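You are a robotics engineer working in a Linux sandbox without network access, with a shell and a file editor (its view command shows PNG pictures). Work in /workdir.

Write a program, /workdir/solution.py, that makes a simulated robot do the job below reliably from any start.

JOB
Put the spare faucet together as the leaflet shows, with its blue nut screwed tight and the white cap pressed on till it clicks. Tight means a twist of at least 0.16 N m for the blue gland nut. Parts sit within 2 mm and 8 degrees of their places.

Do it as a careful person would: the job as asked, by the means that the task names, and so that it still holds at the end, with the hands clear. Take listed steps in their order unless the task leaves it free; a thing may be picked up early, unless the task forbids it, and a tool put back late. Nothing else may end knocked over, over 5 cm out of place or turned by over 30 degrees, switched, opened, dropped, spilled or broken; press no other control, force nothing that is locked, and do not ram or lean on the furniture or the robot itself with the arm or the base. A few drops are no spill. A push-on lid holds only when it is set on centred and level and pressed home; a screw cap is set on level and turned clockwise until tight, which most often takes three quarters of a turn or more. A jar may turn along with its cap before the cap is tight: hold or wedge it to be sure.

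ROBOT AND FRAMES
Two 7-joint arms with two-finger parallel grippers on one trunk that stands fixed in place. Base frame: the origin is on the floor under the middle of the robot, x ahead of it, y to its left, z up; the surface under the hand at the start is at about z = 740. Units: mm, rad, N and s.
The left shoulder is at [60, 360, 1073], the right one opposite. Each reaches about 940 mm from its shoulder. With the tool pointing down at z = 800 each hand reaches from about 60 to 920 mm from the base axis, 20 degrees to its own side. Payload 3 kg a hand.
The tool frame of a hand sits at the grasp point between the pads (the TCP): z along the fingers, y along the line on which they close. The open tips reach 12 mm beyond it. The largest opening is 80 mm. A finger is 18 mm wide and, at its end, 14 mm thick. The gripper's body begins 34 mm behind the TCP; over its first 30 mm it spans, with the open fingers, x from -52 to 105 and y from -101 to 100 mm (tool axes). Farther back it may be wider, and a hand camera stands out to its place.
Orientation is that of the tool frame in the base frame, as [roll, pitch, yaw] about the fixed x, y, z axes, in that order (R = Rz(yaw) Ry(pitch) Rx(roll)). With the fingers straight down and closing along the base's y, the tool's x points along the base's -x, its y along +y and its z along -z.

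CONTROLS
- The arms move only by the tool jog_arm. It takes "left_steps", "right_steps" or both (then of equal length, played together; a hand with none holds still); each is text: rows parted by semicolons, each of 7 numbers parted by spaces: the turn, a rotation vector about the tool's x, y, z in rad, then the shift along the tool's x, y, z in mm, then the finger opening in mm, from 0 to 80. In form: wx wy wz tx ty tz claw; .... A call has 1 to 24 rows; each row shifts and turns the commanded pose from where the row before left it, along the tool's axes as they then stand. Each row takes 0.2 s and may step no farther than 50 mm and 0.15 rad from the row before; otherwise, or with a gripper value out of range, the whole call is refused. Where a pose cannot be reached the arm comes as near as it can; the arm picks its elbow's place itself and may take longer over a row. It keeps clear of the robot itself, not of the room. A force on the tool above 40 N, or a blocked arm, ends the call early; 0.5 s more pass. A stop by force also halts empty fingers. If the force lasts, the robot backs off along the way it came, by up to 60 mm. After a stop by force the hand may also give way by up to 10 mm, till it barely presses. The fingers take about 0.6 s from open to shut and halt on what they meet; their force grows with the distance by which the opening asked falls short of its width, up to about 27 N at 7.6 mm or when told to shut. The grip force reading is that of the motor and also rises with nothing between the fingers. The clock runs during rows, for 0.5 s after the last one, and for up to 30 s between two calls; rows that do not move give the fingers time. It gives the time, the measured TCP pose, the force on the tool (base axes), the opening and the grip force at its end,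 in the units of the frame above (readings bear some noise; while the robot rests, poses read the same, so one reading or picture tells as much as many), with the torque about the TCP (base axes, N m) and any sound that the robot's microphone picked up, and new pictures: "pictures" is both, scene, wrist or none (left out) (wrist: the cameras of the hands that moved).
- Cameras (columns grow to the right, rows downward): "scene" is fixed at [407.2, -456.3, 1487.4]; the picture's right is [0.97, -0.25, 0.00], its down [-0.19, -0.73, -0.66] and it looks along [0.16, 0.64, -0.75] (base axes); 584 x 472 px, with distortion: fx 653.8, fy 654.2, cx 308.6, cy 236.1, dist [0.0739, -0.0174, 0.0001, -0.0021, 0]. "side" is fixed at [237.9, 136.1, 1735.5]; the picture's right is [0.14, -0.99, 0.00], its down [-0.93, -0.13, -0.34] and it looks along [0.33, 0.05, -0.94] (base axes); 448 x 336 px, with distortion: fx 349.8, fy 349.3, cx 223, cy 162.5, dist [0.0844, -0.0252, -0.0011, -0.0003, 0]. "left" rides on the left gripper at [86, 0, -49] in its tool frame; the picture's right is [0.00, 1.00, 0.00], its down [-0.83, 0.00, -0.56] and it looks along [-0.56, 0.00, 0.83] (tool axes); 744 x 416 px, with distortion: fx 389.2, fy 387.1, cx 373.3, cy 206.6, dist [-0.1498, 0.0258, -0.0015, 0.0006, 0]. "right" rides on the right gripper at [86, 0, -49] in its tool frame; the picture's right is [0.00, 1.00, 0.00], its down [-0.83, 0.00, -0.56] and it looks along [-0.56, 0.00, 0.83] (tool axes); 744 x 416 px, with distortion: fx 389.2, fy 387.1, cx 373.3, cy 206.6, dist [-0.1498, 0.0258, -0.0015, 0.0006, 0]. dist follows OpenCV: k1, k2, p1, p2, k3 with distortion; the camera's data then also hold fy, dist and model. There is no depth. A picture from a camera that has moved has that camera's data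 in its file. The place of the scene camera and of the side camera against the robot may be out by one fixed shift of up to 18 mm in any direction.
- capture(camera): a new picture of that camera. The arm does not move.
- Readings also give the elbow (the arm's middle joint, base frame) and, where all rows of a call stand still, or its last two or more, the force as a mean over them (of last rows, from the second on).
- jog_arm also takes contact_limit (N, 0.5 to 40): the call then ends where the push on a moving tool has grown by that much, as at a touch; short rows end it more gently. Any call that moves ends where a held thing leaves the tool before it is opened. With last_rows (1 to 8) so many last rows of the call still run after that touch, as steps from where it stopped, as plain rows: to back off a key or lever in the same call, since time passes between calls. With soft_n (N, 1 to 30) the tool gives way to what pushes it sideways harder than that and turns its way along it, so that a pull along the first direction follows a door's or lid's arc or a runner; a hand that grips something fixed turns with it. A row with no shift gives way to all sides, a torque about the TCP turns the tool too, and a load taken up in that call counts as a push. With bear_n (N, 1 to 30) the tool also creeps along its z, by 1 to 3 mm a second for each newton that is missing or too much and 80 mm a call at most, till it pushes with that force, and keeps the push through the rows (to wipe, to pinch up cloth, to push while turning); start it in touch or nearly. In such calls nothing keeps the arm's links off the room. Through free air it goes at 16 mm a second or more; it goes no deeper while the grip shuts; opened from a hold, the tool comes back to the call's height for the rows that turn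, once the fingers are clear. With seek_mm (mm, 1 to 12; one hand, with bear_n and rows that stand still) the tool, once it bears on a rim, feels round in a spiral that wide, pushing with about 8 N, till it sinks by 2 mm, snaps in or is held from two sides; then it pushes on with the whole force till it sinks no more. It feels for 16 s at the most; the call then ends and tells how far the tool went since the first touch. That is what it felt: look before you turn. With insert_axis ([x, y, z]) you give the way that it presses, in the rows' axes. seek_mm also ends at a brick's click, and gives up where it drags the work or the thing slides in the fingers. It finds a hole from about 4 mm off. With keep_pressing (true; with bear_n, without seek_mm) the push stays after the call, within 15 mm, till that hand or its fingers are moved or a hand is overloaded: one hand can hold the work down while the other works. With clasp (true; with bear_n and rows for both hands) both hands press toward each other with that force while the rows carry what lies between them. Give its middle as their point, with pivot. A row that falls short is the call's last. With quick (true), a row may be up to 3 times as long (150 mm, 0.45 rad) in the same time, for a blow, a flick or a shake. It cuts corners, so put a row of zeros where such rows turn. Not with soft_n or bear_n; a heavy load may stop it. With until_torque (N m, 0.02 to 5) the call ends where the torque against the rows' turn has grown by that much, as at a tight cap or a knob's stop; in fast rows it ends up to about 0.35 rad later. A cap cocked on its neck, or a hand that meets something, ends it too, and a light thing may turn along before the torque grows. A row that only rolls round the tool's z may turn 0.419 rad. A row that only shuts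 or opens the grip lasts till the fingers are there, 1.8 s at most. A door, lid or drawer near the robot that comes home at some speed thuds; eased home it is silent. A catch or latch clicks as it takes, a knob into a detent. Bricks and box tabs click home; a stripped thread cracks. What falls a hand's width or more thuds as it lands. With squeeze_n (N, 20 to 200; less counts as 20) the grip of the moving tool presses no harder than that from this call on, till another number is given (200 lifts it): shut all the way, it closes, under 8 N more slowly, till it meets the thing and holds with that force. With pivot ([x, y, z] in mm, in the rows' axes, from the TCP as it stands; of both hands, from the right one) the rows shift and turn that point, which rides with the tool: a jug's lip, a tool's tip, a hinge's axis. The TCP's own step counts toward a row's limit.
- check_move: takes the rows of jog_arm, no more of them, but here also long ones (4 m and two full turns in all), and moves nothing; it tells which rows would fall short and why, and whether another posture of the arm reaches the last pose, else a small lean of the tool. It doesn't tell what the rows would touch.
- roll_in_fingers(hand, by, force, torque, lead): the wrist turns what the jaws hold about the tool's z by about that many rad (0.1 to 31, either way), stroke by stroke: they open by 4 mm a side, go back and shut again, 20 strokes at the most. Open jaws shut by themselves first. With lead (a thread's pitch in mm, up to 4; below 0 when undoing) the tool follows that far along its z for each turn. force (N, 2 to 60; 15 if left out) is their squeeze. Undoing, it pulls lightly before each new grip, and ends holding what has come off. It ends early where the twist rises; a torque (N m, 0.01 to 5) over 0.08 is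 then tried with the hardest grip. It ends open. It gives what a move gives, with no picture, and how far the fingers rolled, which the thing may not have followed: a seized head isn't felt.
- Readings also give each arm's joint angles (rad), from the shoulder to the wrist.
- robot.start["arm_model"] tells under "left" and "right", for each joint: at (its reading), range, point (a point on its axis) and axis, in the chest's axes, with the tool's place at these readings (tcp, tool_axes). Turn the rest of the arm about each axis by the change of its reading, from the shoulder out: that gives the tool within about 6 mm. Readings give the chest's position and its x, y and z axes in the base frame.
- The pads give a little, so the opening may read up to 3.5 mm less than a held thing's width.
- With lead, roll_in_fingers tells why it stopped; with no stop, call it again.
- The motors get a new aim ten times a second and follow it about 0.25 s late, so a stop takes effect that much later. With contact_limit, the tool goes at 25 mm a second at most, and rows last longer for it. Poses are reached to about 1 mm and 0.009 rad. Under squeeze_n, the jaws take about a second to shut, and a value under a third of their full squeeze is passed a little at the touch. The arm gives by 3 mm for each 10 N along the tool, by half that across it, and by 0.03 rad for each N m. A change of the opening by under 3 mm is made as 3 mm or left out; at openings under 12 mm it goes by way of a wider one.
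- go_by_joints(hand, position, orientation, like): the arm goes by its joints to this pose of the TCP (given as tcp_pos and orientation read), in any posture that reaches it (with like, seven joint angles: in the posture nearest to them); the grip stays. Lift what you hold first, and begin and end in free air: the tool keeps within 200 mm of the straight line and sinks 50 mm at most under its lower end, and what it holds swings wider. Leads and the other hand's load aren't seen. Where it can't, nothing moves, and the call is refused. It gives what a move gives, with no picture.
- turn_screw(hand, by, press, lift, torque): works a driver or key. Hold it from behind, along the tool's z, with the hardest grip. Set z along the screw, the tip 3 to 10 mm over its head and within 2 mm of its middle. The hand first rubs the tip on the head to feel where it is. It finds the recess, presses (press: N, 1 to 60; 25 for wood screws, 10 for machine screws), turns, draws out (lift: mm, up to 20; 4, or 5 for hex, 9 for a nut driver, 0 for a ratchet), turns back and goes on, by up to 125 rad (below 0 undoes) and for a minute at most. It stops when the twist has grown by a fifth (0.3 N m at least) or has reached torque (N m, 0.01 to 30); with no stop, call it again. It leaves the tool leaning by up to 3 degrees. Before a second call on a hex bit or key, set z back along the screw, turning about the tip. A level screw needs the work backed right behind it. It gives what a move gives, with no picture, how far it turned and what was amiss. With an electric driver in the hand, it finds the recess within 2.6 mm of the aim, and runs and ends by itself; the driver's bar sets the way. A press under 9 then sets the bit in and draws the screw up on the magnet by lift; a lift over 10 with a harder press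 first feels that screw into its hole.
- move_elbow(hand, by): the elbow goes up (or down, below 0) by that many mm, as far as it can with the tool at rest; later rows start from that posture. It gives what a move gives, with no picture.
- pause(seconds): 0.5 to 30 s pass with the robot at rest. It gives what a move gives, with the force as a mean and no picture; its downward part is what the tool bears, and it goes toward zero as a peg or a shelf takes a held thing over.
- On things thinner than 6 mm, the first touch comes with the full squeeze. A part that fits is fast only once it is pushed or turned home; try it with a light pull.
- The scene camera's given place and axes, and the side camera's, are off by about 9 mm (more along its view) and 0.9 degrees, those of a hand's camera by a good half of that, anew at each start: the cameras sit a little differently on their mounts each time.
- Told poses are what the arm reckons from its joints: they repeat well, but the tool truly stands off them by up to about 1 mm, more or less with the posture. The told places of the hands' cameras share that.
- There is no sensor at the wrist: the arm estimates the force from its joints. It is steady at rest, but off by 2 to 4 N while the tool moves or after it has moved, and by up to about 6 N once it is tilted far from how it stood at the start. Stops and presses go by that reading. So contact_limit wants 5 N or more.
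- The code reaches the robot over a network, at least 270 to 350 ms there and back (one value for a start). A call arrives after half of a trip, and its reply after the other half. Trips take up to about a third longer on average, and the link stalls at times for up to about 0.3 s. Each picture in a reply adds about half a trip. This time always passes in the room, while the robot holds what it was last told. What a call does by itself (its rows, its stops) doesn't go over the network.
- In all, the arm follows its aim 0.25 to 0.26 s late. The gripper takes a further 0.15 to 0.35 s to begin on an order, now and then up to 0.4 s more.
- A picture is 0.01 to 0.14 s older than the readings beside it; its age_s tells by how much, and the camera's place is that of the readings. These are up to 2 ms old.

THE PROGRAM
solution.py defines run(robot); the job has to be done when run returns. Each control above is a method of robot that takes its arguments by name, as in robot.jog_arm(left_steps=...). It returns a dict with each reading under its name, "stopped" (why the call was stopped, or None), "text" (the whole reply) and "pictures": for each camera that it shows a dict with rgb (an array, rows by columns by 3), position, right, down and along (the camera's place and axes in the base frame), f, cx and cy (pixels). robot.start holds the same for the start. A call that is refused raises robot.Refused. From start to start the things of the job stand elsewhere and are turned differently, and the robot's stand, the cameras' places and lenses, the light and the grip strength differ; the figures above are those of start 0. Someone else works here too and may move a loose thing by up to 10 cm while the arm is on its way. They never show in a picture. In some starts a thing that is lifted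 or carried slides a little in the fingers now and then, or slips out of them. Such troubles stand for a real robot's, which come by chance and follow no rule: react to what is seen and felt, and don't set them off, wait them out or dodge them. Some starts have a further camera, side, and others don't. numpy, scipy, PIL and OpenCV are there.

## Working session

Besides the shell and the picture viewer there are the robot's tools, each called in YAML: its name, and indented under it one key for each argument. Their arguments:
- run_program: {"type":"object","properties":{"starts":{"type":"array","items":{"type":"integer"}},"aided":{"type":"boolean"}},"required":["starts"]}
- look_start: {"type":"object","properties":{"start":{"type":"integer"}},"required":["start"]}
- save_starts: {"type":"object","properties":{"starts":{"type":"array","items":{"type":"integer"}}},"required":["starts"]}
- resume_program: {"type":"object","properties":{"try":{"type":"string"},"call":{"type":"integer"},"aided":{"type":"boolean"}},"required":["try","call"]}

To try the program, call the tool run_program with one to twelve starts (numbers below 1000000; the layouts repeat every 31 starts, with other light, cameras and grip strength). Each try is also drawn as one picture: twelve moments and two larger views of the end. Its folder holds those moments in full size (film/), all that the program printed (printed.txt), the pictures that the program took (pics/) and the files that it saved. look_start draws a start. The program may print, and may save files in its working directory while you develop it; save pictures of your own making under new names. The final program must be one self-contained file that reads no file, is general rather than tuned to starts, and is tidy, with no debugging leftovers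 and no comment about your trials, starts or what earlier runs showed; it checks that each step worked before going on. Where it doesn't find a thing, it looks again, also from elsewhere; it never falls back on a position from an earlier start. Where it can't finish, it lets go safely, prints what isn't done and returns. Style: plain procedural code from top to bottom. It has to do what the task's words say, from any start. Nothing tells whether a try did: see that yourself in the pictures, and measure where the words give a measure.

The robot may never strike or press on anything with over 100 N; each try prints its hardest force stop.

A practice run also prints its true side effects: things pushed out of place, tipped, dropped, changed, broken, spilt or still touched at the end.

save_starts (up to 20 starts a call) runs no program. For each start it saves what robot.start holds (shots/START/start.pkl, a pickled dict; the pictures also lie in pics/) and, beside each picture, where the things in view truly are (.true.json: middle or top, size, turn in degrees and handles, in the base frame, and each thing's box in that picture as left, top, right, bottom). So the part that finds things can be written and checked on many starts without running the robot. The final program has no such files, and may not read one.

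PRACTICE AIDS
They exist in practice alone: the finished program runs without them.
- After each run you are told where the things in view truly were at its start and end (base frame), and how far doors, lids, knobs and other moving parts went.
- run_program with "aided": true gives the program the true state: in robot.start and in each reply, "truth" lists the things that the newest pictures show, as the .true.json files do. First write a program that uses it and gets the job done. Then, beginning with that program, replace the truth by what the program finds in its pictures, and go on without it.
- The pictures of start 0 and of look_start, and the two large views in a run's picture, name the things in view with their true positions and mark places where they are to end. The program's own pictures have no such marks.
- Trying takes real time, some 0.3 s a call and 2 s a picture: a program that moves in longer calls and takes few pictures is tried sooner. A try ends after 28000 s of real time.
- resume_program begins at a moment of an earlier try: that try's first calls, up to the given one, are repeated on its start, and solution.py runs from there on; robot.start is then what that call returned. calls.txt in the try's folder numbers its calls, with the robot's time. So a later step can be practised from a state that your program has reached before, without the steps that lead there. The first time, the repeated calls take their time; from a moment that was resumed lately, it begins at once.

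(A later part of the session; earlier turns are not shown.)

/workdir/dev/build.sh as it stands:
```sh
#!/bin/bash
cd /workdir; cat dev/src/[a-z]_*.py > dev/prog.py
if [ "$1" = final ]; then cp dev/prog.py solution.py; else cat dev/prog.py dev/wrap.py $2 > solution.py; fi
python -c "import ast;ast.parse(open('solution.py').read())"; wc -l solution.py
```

run_program:
  starts: [341,343,347,340]
  aided: true

```text
start 341: the program ran to its end; ended at 487 s after 324 calls; force stops 0; side effects: none; picture: runs/059_start341/film.png
truly, at the start (base frame, mm): steel strainer cup middle [523.0, 339.0, 746.0], turned 26.0 degrees; black seat ring middle [761.0, 17.0, 745.0], turned -22.0 degrees; white valve disc middle [453.0, 209.0, 745.0], turned 14.0 degrees; brass spindle middle [549.0, -76.0, 766.0], turned 70.0 degrees; red packing ring middle [622.0, 95.0, 745.0], turned 74.0 degrees; blue faucet lever middle [670.0, 246.0, 746.0], turned 32.0 degrees; blue gland nut middle [587.0, 8.0, 748.0], turned 95.0 degrees; white lever cap middle [723.0, 469.0, 746.0], turned 109.0 degrees; fan wheel middle [620.0, -360.0, 761.0], turned -90.0 degrees; blower side plate middle [787.0, -359.0, 765.0], turned -70.0 degrees
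truly, at the end (base frame, mm): steel strainer cup middle [523.0, 339.0, 746.0], turned 26.0 degrees; black seat ring middle [761.0, 17.0, 745.0], turned -22.0 degrees; white valve disc middle [453.0, 209.0, 745.0], turned 14.0 degrees; brass spindle middle [549.0, -76.0, 766.0], turned 70.0 degrees; red packing ring middle [622.0, 95.0, 745.0], turned 74.0 degrees; blue faucet lever middle [620.0, 360.0, 746.0], turned 179.0 degrees; blue gland nut middle [587.0, 8.0, 748.0], turned 95.0 degrees; white lever cap middle [723.0, 469.0, 746.0], turned 109.0 degrees; faucet leaflet middle [976.0, 243.0, 873.0], turned -91.0 degrees; fan wheel middle [620.0, -360.0, 761.0], turned -90.0 degrees
None l turn 48 lean 24 o22.9 -> turn 47 tilt 0 z 914.0 pics 4
(48, 0) l turn 48 lean 0 o23.2 -> turn 43 tilt 0 z 916.0 pics 3
(-48, 31) l turn -48 lean 31 o22.9 -> turn -48 tilt 0 z 914.0 pics 4
(-38, 0) l turn -38 lean 0 o23.2 -> turn -38 tilt 0 z 916.0 pics 3
(48, -34) l turn 48 lean -34 o22.6 -> turn 33 tilt 1 z 913.0 pics 3
(28, 16) l turn 28 lean 16 o22.6 -> turn 28 tilt 0 z 914.0 pics 6
(-48, -49) FAIL pick failed 2 times
(38, 31) l turn 38 lean 31 o22.9 -> turn 39 tilt 0 z 914.0 pics 9

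start 343: the program ran to its end; ended at 637 s after 425 calls; force stops 0; side effects: none; picture: runs/059_start343/film.png
truly, at the start (base frame, mm): steel strainer cup middle [643.0, 419.0, 746.0], turned 145.0 degrees; black seat ring middle [573.0, 287.0, 745.0], turned -80.0 degrees; white valve disc middle [705.0, 444.0, 745.0], turned -44.0 degrees; brass spindle middle [640.0, 163.0, 766.0], turned 53.0 degrees; red packing ring middle [641.0, 80.0, 745.0], turned -175.0 degrees; blue faucet lever middle [702.0, 21.0, 746.0], turned -12.0 degrees; blue gland nut middle [531.0, -85.0, 748.0], turned -169.0 degrees; white lever cap middle [716.0, 361.0, 746.0], turned 145.0 degrees
truly, at the end (base frame, mm): steel strainer cup middle [643.0, 419.0, 746.0], turned 145.0 degrees; black seat ring middle [573.0, 287.0, 745.0], turned -80.0 degrees; white valve disc middle [705.0, 444.0, 745.0], turned -44.0 degrees; brass spindle middle [640.0, 163.0, 766.0], turned 53.0 degrees; red packing ring middle [641.0, 80.0, 745.0], turned -175.0 degrees; blue faucet lever middle [460.0, 38.0, 746.0], turned 179.0 degrees; blue gland nut middle [531.0, -85.0, 748.0], turned -169.0 degrees; white lever cap middle [716.0, 361.0, 746.0], turned 145.0 degrees; fan wheel middle [620.0, -410.0, 761.0], turned -90.0 degrees
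None l turn 48 lean 16 o22.8 -> turn 41 tilt 0 z 914.0 pics 3
(48, 0) l turn 48 lean 0 o23.2 -> turn 41 tilt 0 z 916.0 pics 4
(-48, 31) r turn -48 lean 31 o22.8 -> turn -48 tilt 0 z 914.0 pics 11
(-38, 0) l turn -38 lean 0 o22.8 -> turn -36 tilt 0 z 916.0 pics 3
(48, -34) l turn 48 lean -34 o22.8 -> turn 40 tilt 2 z 913.0 pics 3
(28, 16) l turn 28 lean 16 o22.4 -> turn 25 tilt 0 z 914.0 pics 4
(-48, -49) l turn -48 lean -49 o22.4 -> turn -39 tilt 0 z 914.0 pics 11
(38, 31) l turn 38 lean 31 o22.4 -> turn 38 tilt 0 z 913.0 pics 4

start 347: the program ran to its end; ended at 555 s after 351 calls; force stops 0; side effects: none; picture: runs/059_start347/film.png
truly, at the start (base frame, mm): steel strainer cup middle [561.0, -27.0, 746.0], turned 37.0 degrees; black seat ring middle [648.0, 299.0, 745.0], turned 174.0 degrees; white valve disc middle [600.0, 97.0, 745.0], turned -95.0 degrees; brass spindle middle [678.0, -119.0, 766.0], turned -39.0 degrees; red packing ring middle [713.0, 417.0, 745.0], turned -69.0 degrees; blue faucet lever middle [773.0, -7.0, 746.0], turned 6.0 degrees; blue gland nut middle [586.0, -190.0, 748.0], turned 122.0 degrees; white lever cap middle [505.0, 112.0, 746.0], turned 156.0 degrees
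truly, at the end (base frame, mm): steel strainer cup middle [561.0, -27.0, 746.0], turned 37.0 degrees; black seat ring middle [648.0, 299.0, 745.0], turned 174.0 degrees; white valve disc middle [600.0, 97.0, 745.0], turned -95.0 degrees; brass spindle middle [678.0, -119.0, 766.0], turned -39.0 degrees; red packing ring middle [713.0, 417.0, 745.0], turned -69.0 degrees; blue faucet lever middle [399.0, -20.0, 746.0], turned -180.0 degrees; blue gland nut middle [586.0, -190.0, 748.0], turned 122.0 degrees; white lever cap middle [505.0, 112.0, 746.0], turned 156.0 degrees; fan wheel middle [570.0, -460.0, 761.0], turned -90.0 degrees
None l turn -38 lean 0 o22.7 -> turn -35 tilt 0 z 911.0 pics 3
(48, 0) l turn 48 lean 0 o23.3 -> turn 47 tilt 0 z 915.0 pics 3
(-48, 31) r turn -48 lean 31 o23.1 -> turn -41 tilt 2 z 912.0 pics 13
(-38, 0) l turn -38 lean 0 o23.1 -> turn -36 tilt 0 z 916.0 pics 4
(48, -34) l turn 48 lean -34 o23.1 -> turn 48 tilt 0 z 913.0 pics 3
(28, 16) l turn 28 lean 16 o22.7 -> turn 28 tilt 0 z 914.0 pics 3
(-48, -49) l turn -48 lean -49 o22.7 -> turn -36 tilt 1 z 914.0 pics 3
(38, 31) l turn 38 lean 31 o22.7 -> turn 38 tilt 0 z 913.0 pics 4

start 340: the program ran to its end; ended at 495 s after 324 calls; force stops 0; side effects: none; picture: runs/059_start340/film.png
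truly, at the start (base frame, mm): steel strainer cup middle [504.0, 231.0, 746.0], turned 46.0 degrees; black seat ring middle [739.0, 200.0, 745.0], turned 139.0 degrees; white valve disc middle [608.0, 239.0, 745.0], turned -118.0 degrees; brass spindle middle [609.0, 81.0, 766.0], turned -172.0 degrees; red packing ring middle [633.0, 311.0, 745.0], turned 70.0 degrees; blue faucet lever middle [808.0, -90.0, 746.0], turned -91.0 degrees; blue gland nut middle [628.0, 4.0, 748.0], turned 51.0 degrees; white lever cap middle [766.0, -142.0, 746.0], turned 36.0 degrees
truly, at the end (base frame, mm): steel strainer cup middle [504.0, 231.0, 746.0], turned 46.0 degrees; black seat ring middle [739.0, 200.0, 745.0], turned 139.0 degrees; white valve disc middle [608.0, 239.0, 745.0], turned -118.0 degrees; brass spindle middle [609.0, 81.0, 766.0], turned -172.0 degrees; red packing ring middle [633.0, 311.0, 745.0], turned 70.0 degrees; blue faucet lever middle [441.0, -20.0, 746.0], turned 179.0 degrees; blue gland nut middle [628.0, 4.0, 748.0], turned 51.0 degrees; white lever cap middle [766.0, -142.0, 746.0], turned 36.0 degrees; fan wheel middle [620.0, -460.0, 761.0], turned -90.0 degrees
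None r turn -48 lean 9 o23.1 -> turn -45 tilt 1 z 915.0 pics 10
(48, 0) l turn 48 lean 0 o23.1 -> turn 44 tilt 0 z 916.0 pics 3
(-48, 31) l turn -48 lean 31 o22.4 -> turn -44 tilt 2 z 913.0 pics 3
(-38, 0) l turn -38 lean 0 o22.8 -> turn -36 tilt 0 z 916.0 pics 3
(48, -34) l turn 48 lean -34 o22.8 -> turn 41 tilt 1 z 913.0 pics 4
(28, 16) l turn 28 lean 16 o22.4 -> turn 28 tilt 0 z 914.0 pics 4
(-48, -49) r turn -48 lean -49 o22.4 -> turn -36 tilt 0 z 914.0 pics 3
(38, 31) l turn 38 lean 31 o22.4 -> turn 38 tilt 0 z 913.0 pics 4
```

```bash
cd /workdir; grep -h "FAIL\|pick" runs/059_start341/detail.txt | cut -c1-150; for r in 033 034 035 040 042 045 047 048 053 055 058; do grep -H "^[a-z][a-z ]*: \|~stop" runs/${r}_*/printed.txt 2>/dev/null; done | grep -v "left the tool" | sed 's/runs\///; s/\/printed.txt//' | cut -c1-170; echo; cat runs/0{33,34,35,40,42,45,47,48,53,55,58}_*/printed.txt | grep -v "~stop" | grep -c "left the tool"; ls -d runs/0{33,34,35,40,42,45,47,48,53,55,58}_* | wc -l
```

```text
pick: no hand can get at it
pick: no hand can get at it
# (-48, -49) FAIL pick failed 2 times
033_start157:lever: the fingers did not shut on it
033_start157:lever: the fingers did not shut on it
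033_start157:lever: the fingers did not shut on it
033_start157:lever: the fingers did not shut on it
033_start160:   ~stop 161.4 stopped in row 16 (left hand): the arm was blocked (forearm on something outside); the commanded pose is now the measured one [443.6, 315.5, 1
033_start160:seat ring: stopped in row 16 (left hand): the arm was blocked (forearm on something outside); the commanded pose is now the measured one
033_start161:lever: the fingers did not shut on it
033_start29:lever: it was not seen clearly
033_start29:lever: it was not seen clearly
033_start29:lever: it was not seen clearly
033_start29:lever: it was not seen clearly
033_start29:lever: it was not seen clearly
033_start29:lever: it was not seen clearly
033_start29:   ~stop 1270.2 stopped in row 14 (left hand): the arm was blocked; the commanded pose is now the measured one [448.8, 338.6, 1076.3] 33.9
034_start191:   ~stop 451.1 stopped in row 4 (left hand): the arm was blocked; the commanded pose is now the measured one [466.1, 96.9, 819.1] 43.1
034_start191:nut: stopped in row 4 (left hand): the arm was blocked; the commanded pose is now the measured one
034_start191:   ~stop 452.2 stopped in row 2 (left hand): the arm was blocked; the commanded pose is now the measured one [466.1, 97.0, 823.3] 43.1
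034_start191:   ~stop 453.4 stopped in row 2 (left hand): the arm was blocked; the commanded pose is now the measured one [465.9, 94.9, 831.4] 43.1
034_start192:   ~stop 281.9 stopped in row 2 (left hand): the arm was blocked; the commanded pose is now the measured one [405.3, 39.8, 770.1] 26.2
034_start192:disc: stopped in row 2 (left hand): the arm was blocked; the commanded pose is now the measured one
034_start192:   ~stop 283.9 stopped in row 2 (left hand): the arm was blocked (forearm on something outside); the commanded pose is now the measured one [404.2, 38.1, 776
034_start192:   ~stop 285.2 stopped in row 3 (left hand): the arm was blocked (forearm on something outside); the commanded pose is now the measured one [404.1, 36.4, 788
040_start266:cap: the lever does not point along the spout
040_start273:spindle: it is not in its place
042_start255:spindle: no hand can get at it
042_start255:spindle: no hand can get at it
042_start255:spindle: no hand can get at it
042_start255:spindle: no hand can get at it
042_start255:spindle: no hand can get at it
042_start255:spindle: no hand can get at it
042_start255:spindle: no hand can get at it
047_start299:nut: the nut did not run down and tighten
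048_start305:lever: the looks of the right camera do not agree
053_start334:disc: the looks of the right camera do not agree
055_start4001:fitting the packing ring: no hand can get at it
055_start4001:fitting the packing ring: no hand can get at it
055_start4001:fitting the packing ring: no hand can get at it
055_start4001:fitting the packing ring: no hand can get at it
055_start4001:fitting the packing ring: no hand can get at it
055_start4001:fitting the packing ring: no hand can get at it
055_start4001:fitting the packing ring: no hand can get at it
055_start4001:fitting the packing ring: no hand can get at it
058_start4001:fitting the lever: the hand met something on its way down
058_start4001:   ~stop 765.7 stopped in row 1 (right hand): the force on the tool passed its limit at 40 N (the readings are from after the stop); the commanded pose is n
058_start4001:   ~stop 894.6 stopped in row 1 (left hand): the force on the tool passed its limit at 40 N (the readings are from after the stop); the commanded pose is no

22
60
```

```bash
cd /workdir; dev/build.sh final; cp solution.py dev/final_v2.py; md5sum solution.py; awk 'length>125' solution.py | cut -c1-140
```

```text
1433 solution.py
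c929aef25563088661e342339df976c7  solution.py
                                                 orientation=start[hand + '_orientation'], like=start[hand + '_joint angles'])
        yaws = range(0, 360 if name == 'spindle' else 180, 4) if name == world['fallen'] else world['parts'][name]['pose'][3:]
```

run_program:
  starts: [5002,5003,5004,5005,5006,5007,5008,5009,5010,5011]

```text
start 5002: the program ran to its end; ended at 903 s after 570 calls; force stops 0; side effects: none; picture: runs/060_start5002/film.png
truly, at the start (base frame, mm): steel strainer cup middle [718.0, 259.0, 746.0], turned -98.0 degrees; black seat ring middle [522.0, -174.0, 745.0], turned 22.0 degrees; white valve disc middle [494.0, 181.0, 745.0], turned 173.0 degrees; brass spindle middle [577.0, -191.0, 766.0], turned 81.0 degrees; red packing ring middle [492.0, 277.0, 745.0], turned -79.0 degrees; blue faucet lever middle [740.0, -187.0, 746.0], turned -105.0 degrees; blue gland nut middle [646.0, -112.0, 748.0], turned -94.0 degrees; white lever cap middle [594.0, 190.0, 746.0], turned 89.0 degrees
truly, at the end (base frame, mm): steel strainer cup middle [720.0, 70.0, 800.0], turned -87.0 degrees; black seat ring middle [720.0, 70.0, 811.0], turned 82.0 degrees; white valve disc middle [720.0, 70.0, 822.0], turned -90.0 degrees; brass spindle middle [720.0, 70.0, 854.0], turned 90.0 degrees; red packing ring middle [720.0, 70.0, 841.0], turned -71.0 degrees; blue faucet lever middle [692.0, 70.0, 867.0], turned 180.0 degrees; blue gland nut middle [720.0, 70.0, 844.0], turned -54.0 degrees; white lever cap middle [720.0, 70.0, 880.0], turned 108.0 degrees; fan wheel middle [620.0, -460.0, 761.0], turned -90.0 degrees; faucet leaflet middle [917.0, 161.0, 873.0],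 turned -87.0 degrees
fitting the lever: stopped in row 3 (left hand): the held thing left the tool; the commanded pose is now the measured one

start 5003: the program ran to its end; ended at 868 s after 521 calls; force stops 0; side effects: none; picture: runs/060_start5003/film.png
truly, at the start (base frame, mm): steel strainer cup middle [557.0, 96.0, 746.0], turned 28.0 degrees; black seat ring middle [786.0, -147.0, 745.0], turned 68.0 degrees; white valve disc middle [610.0, 246.0, 745.0], turned 123.0 degrees; brass spindle middle [684.0, -167.0, 766.0], turned 132.0 degrees; red packing ring middle [775.0, 342.0, 745.0], turned 171.0 degrees; blue faucet lever middle [562.0, -191.0, 746.0], turned 3.0 degrees; blue gland nut middle [596.0, -1.0, 748.0], turned 24.0 degrees; white lever cap middle [507.0, 122.0, 746.0], turned 149.0 degrees; faucet leaflet middle [920.0, 127.0, 873.0], turned -87.0 degrees; blower side plate middle [737.0, -459.0, 765.0], turned -70.0 degrees; fan wheel middle [570.0, -460.0, 761.0], turned -90.0 degrees
truly, at the end (base frame, mm): steel strainer cup middle [670.0, 69.0, 800.0], turned 18.0 degrees; black seat ring middle [671.0, 70.0, 811.0], turned 119.0 degrees; white valve disc middle [670.0, 70.0, 822.0], turned -93.0 degrees; brass spindle middle [670.0, 70.0, 854.0], turned 180.0 degrees; red packing ring middle [670.0, 70.0, 841.0], turned -178.0 degrees; blue faucet lever middle [642.0, 70.0, 867.0], turned 180.0 degrees; blue gland nut middle [670.0, 70.0, 844.0], turned -12.0 degrees; white lever cap middle [670.0, 70.0, 880.0], turned 179.0 degrees; fan wheel middle [570.0, -460.0, 761.0], turned -90.0 degrees; faucet leaflet middle [920.0, 127.0, 873.0], turned -87.0 degrees

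start 5004: the program ran to its end; ended at 775 s after 442 calls; force stops 0; side effects: none; picture: runs/060_start5004/film.png
truly, at the start (base frame, mm): steel strainer cup middle [689.0, -2.0, 746.0], turned -25.0 degrees; black seat ring middle [722.0, -61.0, 745.0], turned -43.0 degrees; white valve disc middle [721.0, 241.0, 745.0], turned -115.0 degrees; brass spindle middle [651.0, -88.0, 766.0], turned -149.0 degrees; red packing ring middle [624.0, 158.0, 745.0], turned -40.0 degrees; blue faucet lever middle [636.0, -221.0, 746.0], turned 135.0 degrees; blue gland nut middle [527.0, 85.0, 748.0], turned -159.0 degrees; white lever cap middle [665.0, 307.0, 746.0], turned 94.0 degrees
truly, at the end (base frame, mm): steel strainer cup middle [770.0, 70.0, 800.0], turned -57.0 degrees; black seat ring middle [770.0, 71.0, 811.0], turned -101.0 degrees; white valve disc middle [770.0, 70.0, 822.0], turned -88.0 degrees; brass spindle middle [770.0, 70.0, 854.0], turned -89.0 degrees; red packing ring middle [770.0, 70.0, 841.0], turned -20.0 degrees; blue faucet lever middle [742.0, 69.0, 867.0], turned -179.0 degrees; blue gland nut middle [770.0, 70.0, 844.0], turned -125.0 degrees; white lever cap middle [770.0, 70.0, 880.0], turned 104.0 degrees; fan wheel middle [670.0, -460.0, 761.0], turned -90.0 degrees

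start 5005: the program ran to its end; ended at 956 s after 563 calls; force stops 0; side effects: none; picture: runs/060_start5005/film.png
truly, at the start (base frame, mm): steel strainer cup middle [765.0, 230.0, 746.0], turned -5.0 degrees; black seat ring middle [797.0, -269.0, 745.0], turned -83.0 degrees; white valve disc middle [758.0, -94.0, 745.0], turned -44.0 degrees; brass spindle middle [706.0, 113.0, 766.0], turned 162.0 degrees; red packing ring middle [704.0, 334.0, 745.0], turned -67.0 degrees; blue faucet lever middle [670.0, -95.0, 746.0], turned 60.0 degrees; blue gland nut middle [636.0, 128.0, 748.0], turned 121.0 degrees; white lever cap middle [716.0, 257.0, 746.0], turned -105.0 degrees
truly, at the end (base frame, mm): steel strainer cup middle [770.0, 70.0, 800.0], turned -1.0 degrees; black seat ring middle [770.0, 70.0, 811.0], turned -22.0 degrees; white valve disc middle [770.0, 70.0, 822.0], turned 89.0 degrees; brass spindle middle [770.0, 70.0, 854.0], turned 90.0 degrees; red packing ring middle [770.0, 70.0, 841.0], turned -64.0 degrees; blue faucet lever middle [742.0, 70.0, 867.0], turned -180.0 degrees; blue gland nut middle [770.0, 70.0, 844.0], turned 141.0 degrees; white lever cap middle [770.0, 70.0, 880.0], turned -95.0 degrees; fan wheel middle [670.0, -460.0, 761.0], turned -90.0 degrees

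start 5006: the program ran to its end; ended at 916 s after 556 calls; force stops 0; side effects: none; picture: runs/060_start5006/film.png
truly, at the start (base frame, mm): steel strainer cup middle [631.0, 176.0, 746.0], turned -123.0 degrees; black seat ring middle [545.0, -39.0, 745.0], turned 66.0 degrees; white valve disc middle [799.0, 262.0, 745.0], turned 80.0 degrees; brass spindle middle [779.0, -237.0, 766.0], turned -22.0 degrees; red packing ring middle [559.0, 173.0, 745.0], turned -21.0 degrees; blue faucet lever middle [615.0, 9.0, 746.0], turned 95.0 degrees; blue gland nut middle [793.0, -137.0, 748.0], turned -37.0 degrees; white lever cap middle [617.0, 350.0, 746.0], turned -78.0 degrees; fan wheel middle [620.0, -460.0, 761.0], turned -90.0 degrees
truly, at the end (base frame, mm): steel strainer cup middle [720.0, 70.0, 800.0], turned -93.0 degrees; black seat ring middle [720.0, 70.0, 811.0], turned 107.0 degrees; white valve disc middle [720.0, 70.0, 822.0], turned 90.0 degrees; brass spindle middle [720.0, 70.0, 854.0], turned 90.0 degrees; red packing ring middle [720.0, 70.0, 841.0], turned 0.0 degrees; blue faucet lever middle [692.0, 70.0, 867.0], turned 180.0 degrees; blue gland nut middle [720.0, 70.0, 844.0], turned 29.0 degrees; white lever cap middle [720.0, 70.0, 880.0], turned -78.0 degrees; fan wheel middle [620.0, -460.0, 761.0], turned -90.0 degrees
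fitting the spindle: the looks of the right camera do not agree

start 5007: the program ran to its end; ended at 840 s after 503 calls; force stops 0; side effects: none; picture: runs/060_start5007/film.png
truly, at the start (base frame, mm): steel strainer cup middle [733.0, 217.0, 746.0], turned 119.0 degrees; black seat ring middle [596.0, -95.0, 745.0], turned -20.0 degrees; white valve disc middle [612.0, 277.0, 745.0], turned 46.0 degrees; brass spindle middle [680.0, -275.0, 766.0], turned -72.0 degrees; red packing ring middle [845.0, 168.0, 745.0], turned -36.0 degrees; blue faucet lever middle [732.0, -53.0, 746.0], turned -72.0 degrees; blue gland nut middle [548.0, 42.0, 748.0], turned 11.0 degrees; white lever cap middle [655.0, 213.0, 746.0], turned -123.0 degrees
truly, at the end (base frame, mm): steel strainer cup middle [720.0, 70.0, 800.0], turned 111.0 degrees; black seat ring middle [720.0, 70.0, 811.0], turned 21.0 degrees; white valve disc middle [720.0, 70.0, 822.0], turned 90.0 degrees; brass spindle middle [720.0, 70.0, 854.0], turned -1.0 degrees; red packing ring middle [720.0, 70.0, 841.0], turned -46.0 degrees; blue faucet lever middle [692.0, 70.0, 867.0], turned 179.0 degrees; blue gland nut middle [720.0, 70.0, 844.0], turned 47.0 degrees; white lever cap middle [720.0, 70.0, 880.0], turned -108.0 degrees; fan wheel middle [620.0, -460.0, 761.0], turned -90.0 degrees

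start 5008: the program ran to its end; ended at 846 s after 523 calls; force stops 0; side effects: none; picture: runs/060_start5008/film.png
truly, at the start (base frame, mm): steel strainer cup middle [563.0, 451.0, 746.0], turned -152.0 degrees; black seat ring middle [711.0, 342.0, 745.0], turned -18.0 degrees; white valve disc middle [859.0, 430.0, 745.0], turned -138.0 degrees; brass spindle middle [613.0, -3.0, 766.0], turned 11.0 degrees; red packing ring middle [823.0, 359.0, 745.0], turned 4.0 degrees; blue faucet lever middle [729.0, -120.0, 746.0], turned 32.0 degrees; blue gland nut middle [547.0, 116.0, 748.0], turned 75.0 degrees; white lever cap middle [606.0, 108.0, 746.0], turned 41.0 degrees; faucet leaflet middle [960.0, 108.0, 873.0], turned -92.0 degrees; fan wheel middle [620.0, -360.0, 761.0], turned -90.0 degrees
truly, at the end (base frame, mm): steel strainer cup middle [720.0, 170.0, 800.0], turned -161.0 degrees; black seat ring middle [720.0, 170.0, 811.0], turned -25.0 degrees; white valve disc middle [720.0, 170.0, 822.0], turned -90.0 degrees; brass spindle middle [720.0, 170.0, 854.0], turned -1.0 degrees; red packing ring middle [720.0, 170.0, 841.0], turned 5.0 degrees; blue faucet lever middle [692.0, 170.0, 867.0], turned 179.0 degrees; blue gland nut middle [720.0, 170.0, 844.0], turned 108.0 degrees; white lever cap middle [720.0, 170.0, 880.0], turned -9.0 degrees; fan wheel middle [620.0, -360.0, 761.0], turned -90.0 degrees

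start 5009: the program ran to its end; ended at 1583 s after 1001 calls; force stops 0; side effects: none; picture: runs/060_start5009/film.png
truly, at the start (base frame, mm): steel strainer cup middle [567.0, 297.0, 746.0], turned 49.0 degrees; black seat ring middle [751.0, 191.0, 745.0], turned -114.0 degrees; white valve disc middle [657.0, 5.0, 745.0], turned 52.0 degrees; brass spindle middle [553.0, -236.0, 766.0], turned 14.0 degrees; red packing ring middle [621.0, 85.0, 745.0], turned 60.0 degrees; blue faucet lever middle [806.0, -79.0, 746.0], turned 97.0 degrees; blue gland nut middle [673.0, -68.0, 748.0], turned 35.0 degrees; white lever cap middle [814.0, 167.0, 746.0], turned 89.0 degrees
truly, at the end (base frame, mm): steel strainer cup middle [720.0, 70.0, 800.0], turned 60.0 degrees; black seat ring middle [720.0, 70.0, 811.0], turned -44.0 degrees; white valve disc middle [720.0, 70.0, 822.0], turned 91.0 degrees; brass spindle middle [720.0, 70.0, 854.0], turned 91.0 degrees; red packing ring middle [720.0, 70.0, 841.0], turned 141.0 degrees; blue faucet lever middle [692.0, 69.0, 867.0], turned -179.0 degrees; blue gland nut middle [720.0, 70.0, 844.0], turned 66.0 degrees; white lever cap middle [720.0, 70.0, 880.0], turned 74.0 degrees; fan wheel middle [620.0, -460.0, 761.0], turned -90.0 degrees; faucet leaflet middle [952.0, 173.0, 873.0], turned -91.0 degrees
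fitting the seat ring: stopped in row 6 (left hand): the held thing left the tool; the commanded pose is now the measured one
fitting the packing ring: it was not seen clearly
fitting the packing ring: it was not seen clearly

start 5010: the program ran to its end; ended at 672 s after 406 calls; force stops 0; side effects: none; picture: runs/060_start5010/film.png
truly, at the start (base frame, mm): steel strainer cup middle [588.0, 467.0, 746.0], turned -34.0 degrees; black seat ring middle [466.0, 60.0, 745.0], turned 153.0 degrees; white valve disc middle [549.0, 368.0, 745.0], turned 15.0 degrees; brass spindle middle [449.0, -83.0, 766.0], turned 47.0 degrees; red packing ring middle [561.0, 283.0, 745.0], turned 115.0 degrees; blue faucet lever middle [644.0, 20.0, 746.0], turned 26.0 degrees; blue gland nut middle [541.0, 93.0, 748.0], turned 47.0 degrees; white lever cap middle [739.0, 451.0, 746.0], turned 106.0 degrees; fan wheel middle [570.0, -360.0, 761.0], turned -90.0 degrees; blower side plate middle [737.0, -359.0, 765.0], turned -70.0 degrees
truly, at the end (base frame, mm): steel strainer cup middle [670.0, 170.0, 800.0], turned -41.0 degrees; black seat ring middle [670.0, 170.0, 811.0], turned -177.0 degrees; white valve disc middle [670.0, 170.0, 822.0], turned -92.0 degrees; brass spindle middle [670.0, 170.0, 854.0], turned 90.0 degrees; red packing ring middle [670.0, 170.0, 841.0], turned 124.0 degrees; blue faucet lever middle [642.0, 170.0, 867.0], turned 179.0 degrees; blue gland nut middle [670.0, 170.0, 844.0], turned 52.0 degrees; white lever cap middle [670.0, 170.0, 880.0], turned 96.0 degrees; faucet leaflet middle [920.0, 265.0, 873.0], turned -88.0 degrees; fan wheel middle [570.0, -360.0, 761.0], turned -90.0 degrees; blue blower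 case middle [687.0, -595.0, 770.0], turned -90.0 degrees; cream double gear middle [550.0, -800.0, 750.0], turned -90.0 degrees

start 5011: the program ran to its end; ended at 704 s after 439 calls; force stops 0; side effects: none; picture: runs/060_start5011/film.png
truly, at the start (base frame, mm): steel strainer cup middle [531.0, 262.0, 746.0], turned 80.0 degrees; black seat ring middle [568.0, 22.0, 745.0], turned 43.0 degrees; white valve disc middle [608.0, 308.0, 745.0], turned -159.0 degrees; brass spindle middle [654.0, 245.0, 766.0], turned 83.0 degrees; red packing ring middle [758.0, 361.0, 745.0], turned 70.0 degrees; blue faucet lever middle [471.0, -68.0, 746.0], turned -19.0 degrees; blue gland nut middle [542.0, 177.0, 748.0], turned -139.0 degrees; white lever cap middle [466.0, 157.0, 746.0], turned 153.0 degrees
truly, at the end (base frame, mm): steel strainer cup middle [670.0, 120.0, 800.0], turned 89.0 degrees; black seat ring middle [670.0, 120.0, 811.0], turned 23.0 degrees; white valve disc middle [670.0, 120.0, 822.0], turned -92.0 degrees; brass spindle middle [670.0, 120.0, 854.0], turned 90.0 degrees; red packing ring middle [670.0, 120.0, 841.0], turned 70.0 degrees; blue faucet lever middle [642.0, 120.0, 867.0], turned -180.0 degrees; blue gland nut middle [670.0, 120.0, 845.0], turned 28.0 degrees; white lever cap middle [670.0, 120.0, 880.0], turned -177.0 degrees; fan wheel middle [570.0, -410.0, 761.0], turned -90.0 degrees; faucet leaflet middle [908.0, 195.0, 873.0], turned -95.0 degrees
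fitting the lever: stopped in row 6 (left hand): the held thing left the tool; the commanded pose is now the measured one
```

```bash
cd /workdir; md5sum solution.py dev/final_v2.py; ls runs | tail -30; ls runs/060* | head -40
```

```text
c929aef25563088661e342339df976c7  solution.py
c929aef25563088661e342339df976c7  dev/final_v2.py
055_start4003
055_start4004
055_start4005
055_start4006
055_start4007
055_start4008
055_start4009
055_start4010
056_start335
056_start338
057_start333
057_start339
058_start337
058_start339
058_start366
058_start4001
059_start340
059_start341
059_start343
059_start347
060_start5002
060_start5003
060_start5004
060_start5005
060_start5006
060_start5007
060_start5008
060_start5009
060_start5010
060_start5011
runs/060_start5002:
calls.txt
film
film.png
pics
printed.txt
solution.py

runs/060_start5003:
calls.txt
film
film.png
pics
printed.txt
solution.py

runs/060_start5004:
calls.txt
film
film.png
pics
printed.txt
solution.py

runs/060_start5005:
calls.txt
film
film.png
pics
printed.txt
solution.py

runs/060_start5006:
calls.txt
film
film.png
pics
printed.txt
solution.py
```

```bash
cd /workdir; for s in 5002 5009 5011; do echo == $s; cat runs/060_start$s/printed.txt; ls runs/060_start$s/pics | tail -6; ls runs/060_start$s/film; done; cat dev/pm.py
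```

```text
== 5002
fitting the lever: stopped in row 3 (left hand): the held thing left the tool; the commanded pose is now the measured one
604_left.json
604_left.png
622_left.json
622_left.png
624_left.json
624_left.png
00_0s.png
01_35s.png
02_73s.png
03_109s.png
04_152s.png
05_211s.png
06_323s.png
07_448s.png
08_588s.png
09_689s.png
10_810s.png
11_903s.png
== 5009
fitting the seat ring: stopped in row 6 (left hand): the held thing left the tool; the commanded pose is now the measured one
fitting the packing ring: it was not seen clearly
fitting the packing ring: it was not seen clearly
974_right.json
974_right.png
979_right.json
979_right.png
984_right.json
984_right.png
00_0s.png
01_47s.png
02_91s.png
03_141s.png
04_225s.png
05_345s.png
06_556s.png
07_689s.png
08_849s.png
09_1046s.png
10_1292s.png
11_1583s.png
== 5011
fitting the lever: stopped in row 6 (left hand): the held thing left the tool; the commanded pose is now the measured one
460_left.json
460_left.png
486_left.json
486_left.png
489_left.json
489_left.png
00_0s.png
01_34s.png
02_59s.png
03_94s.png
04_132s.png
05_164s.png
06_227s.png
07_283s.png
08_402s.png
09_552s.png
10_613s.png
11_704s.png
import sys,glob,cv2,numpy as np
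run=glob.glob(f'/workdir/runs/{sys.argv[1]}*')[0]; cols=int(sys.argv[2]); ims=[]
for n in sys.argv[3:]:
    f=glob.glob(f'{run}/pics/{int(n):03d}_*.png')[0]; im=cv2.imread(f); s=1280/cols/im.shape[1]
    im=cv2.resize(im,None,fx=s,fy=s,interpolation=cv2.INTER_AREA); cv2.putText(im,n,(5,20),0,0.7,(255,255,255),2); ims.append(im)
while len(ims)%cols: ims.append(ims[0]*0)
cv2.imwrite('/workdir/dev/m.png',np.vstack([np.hstack(ims[i:i+cols]) for i in range(0,len(ims),cols)]))
```

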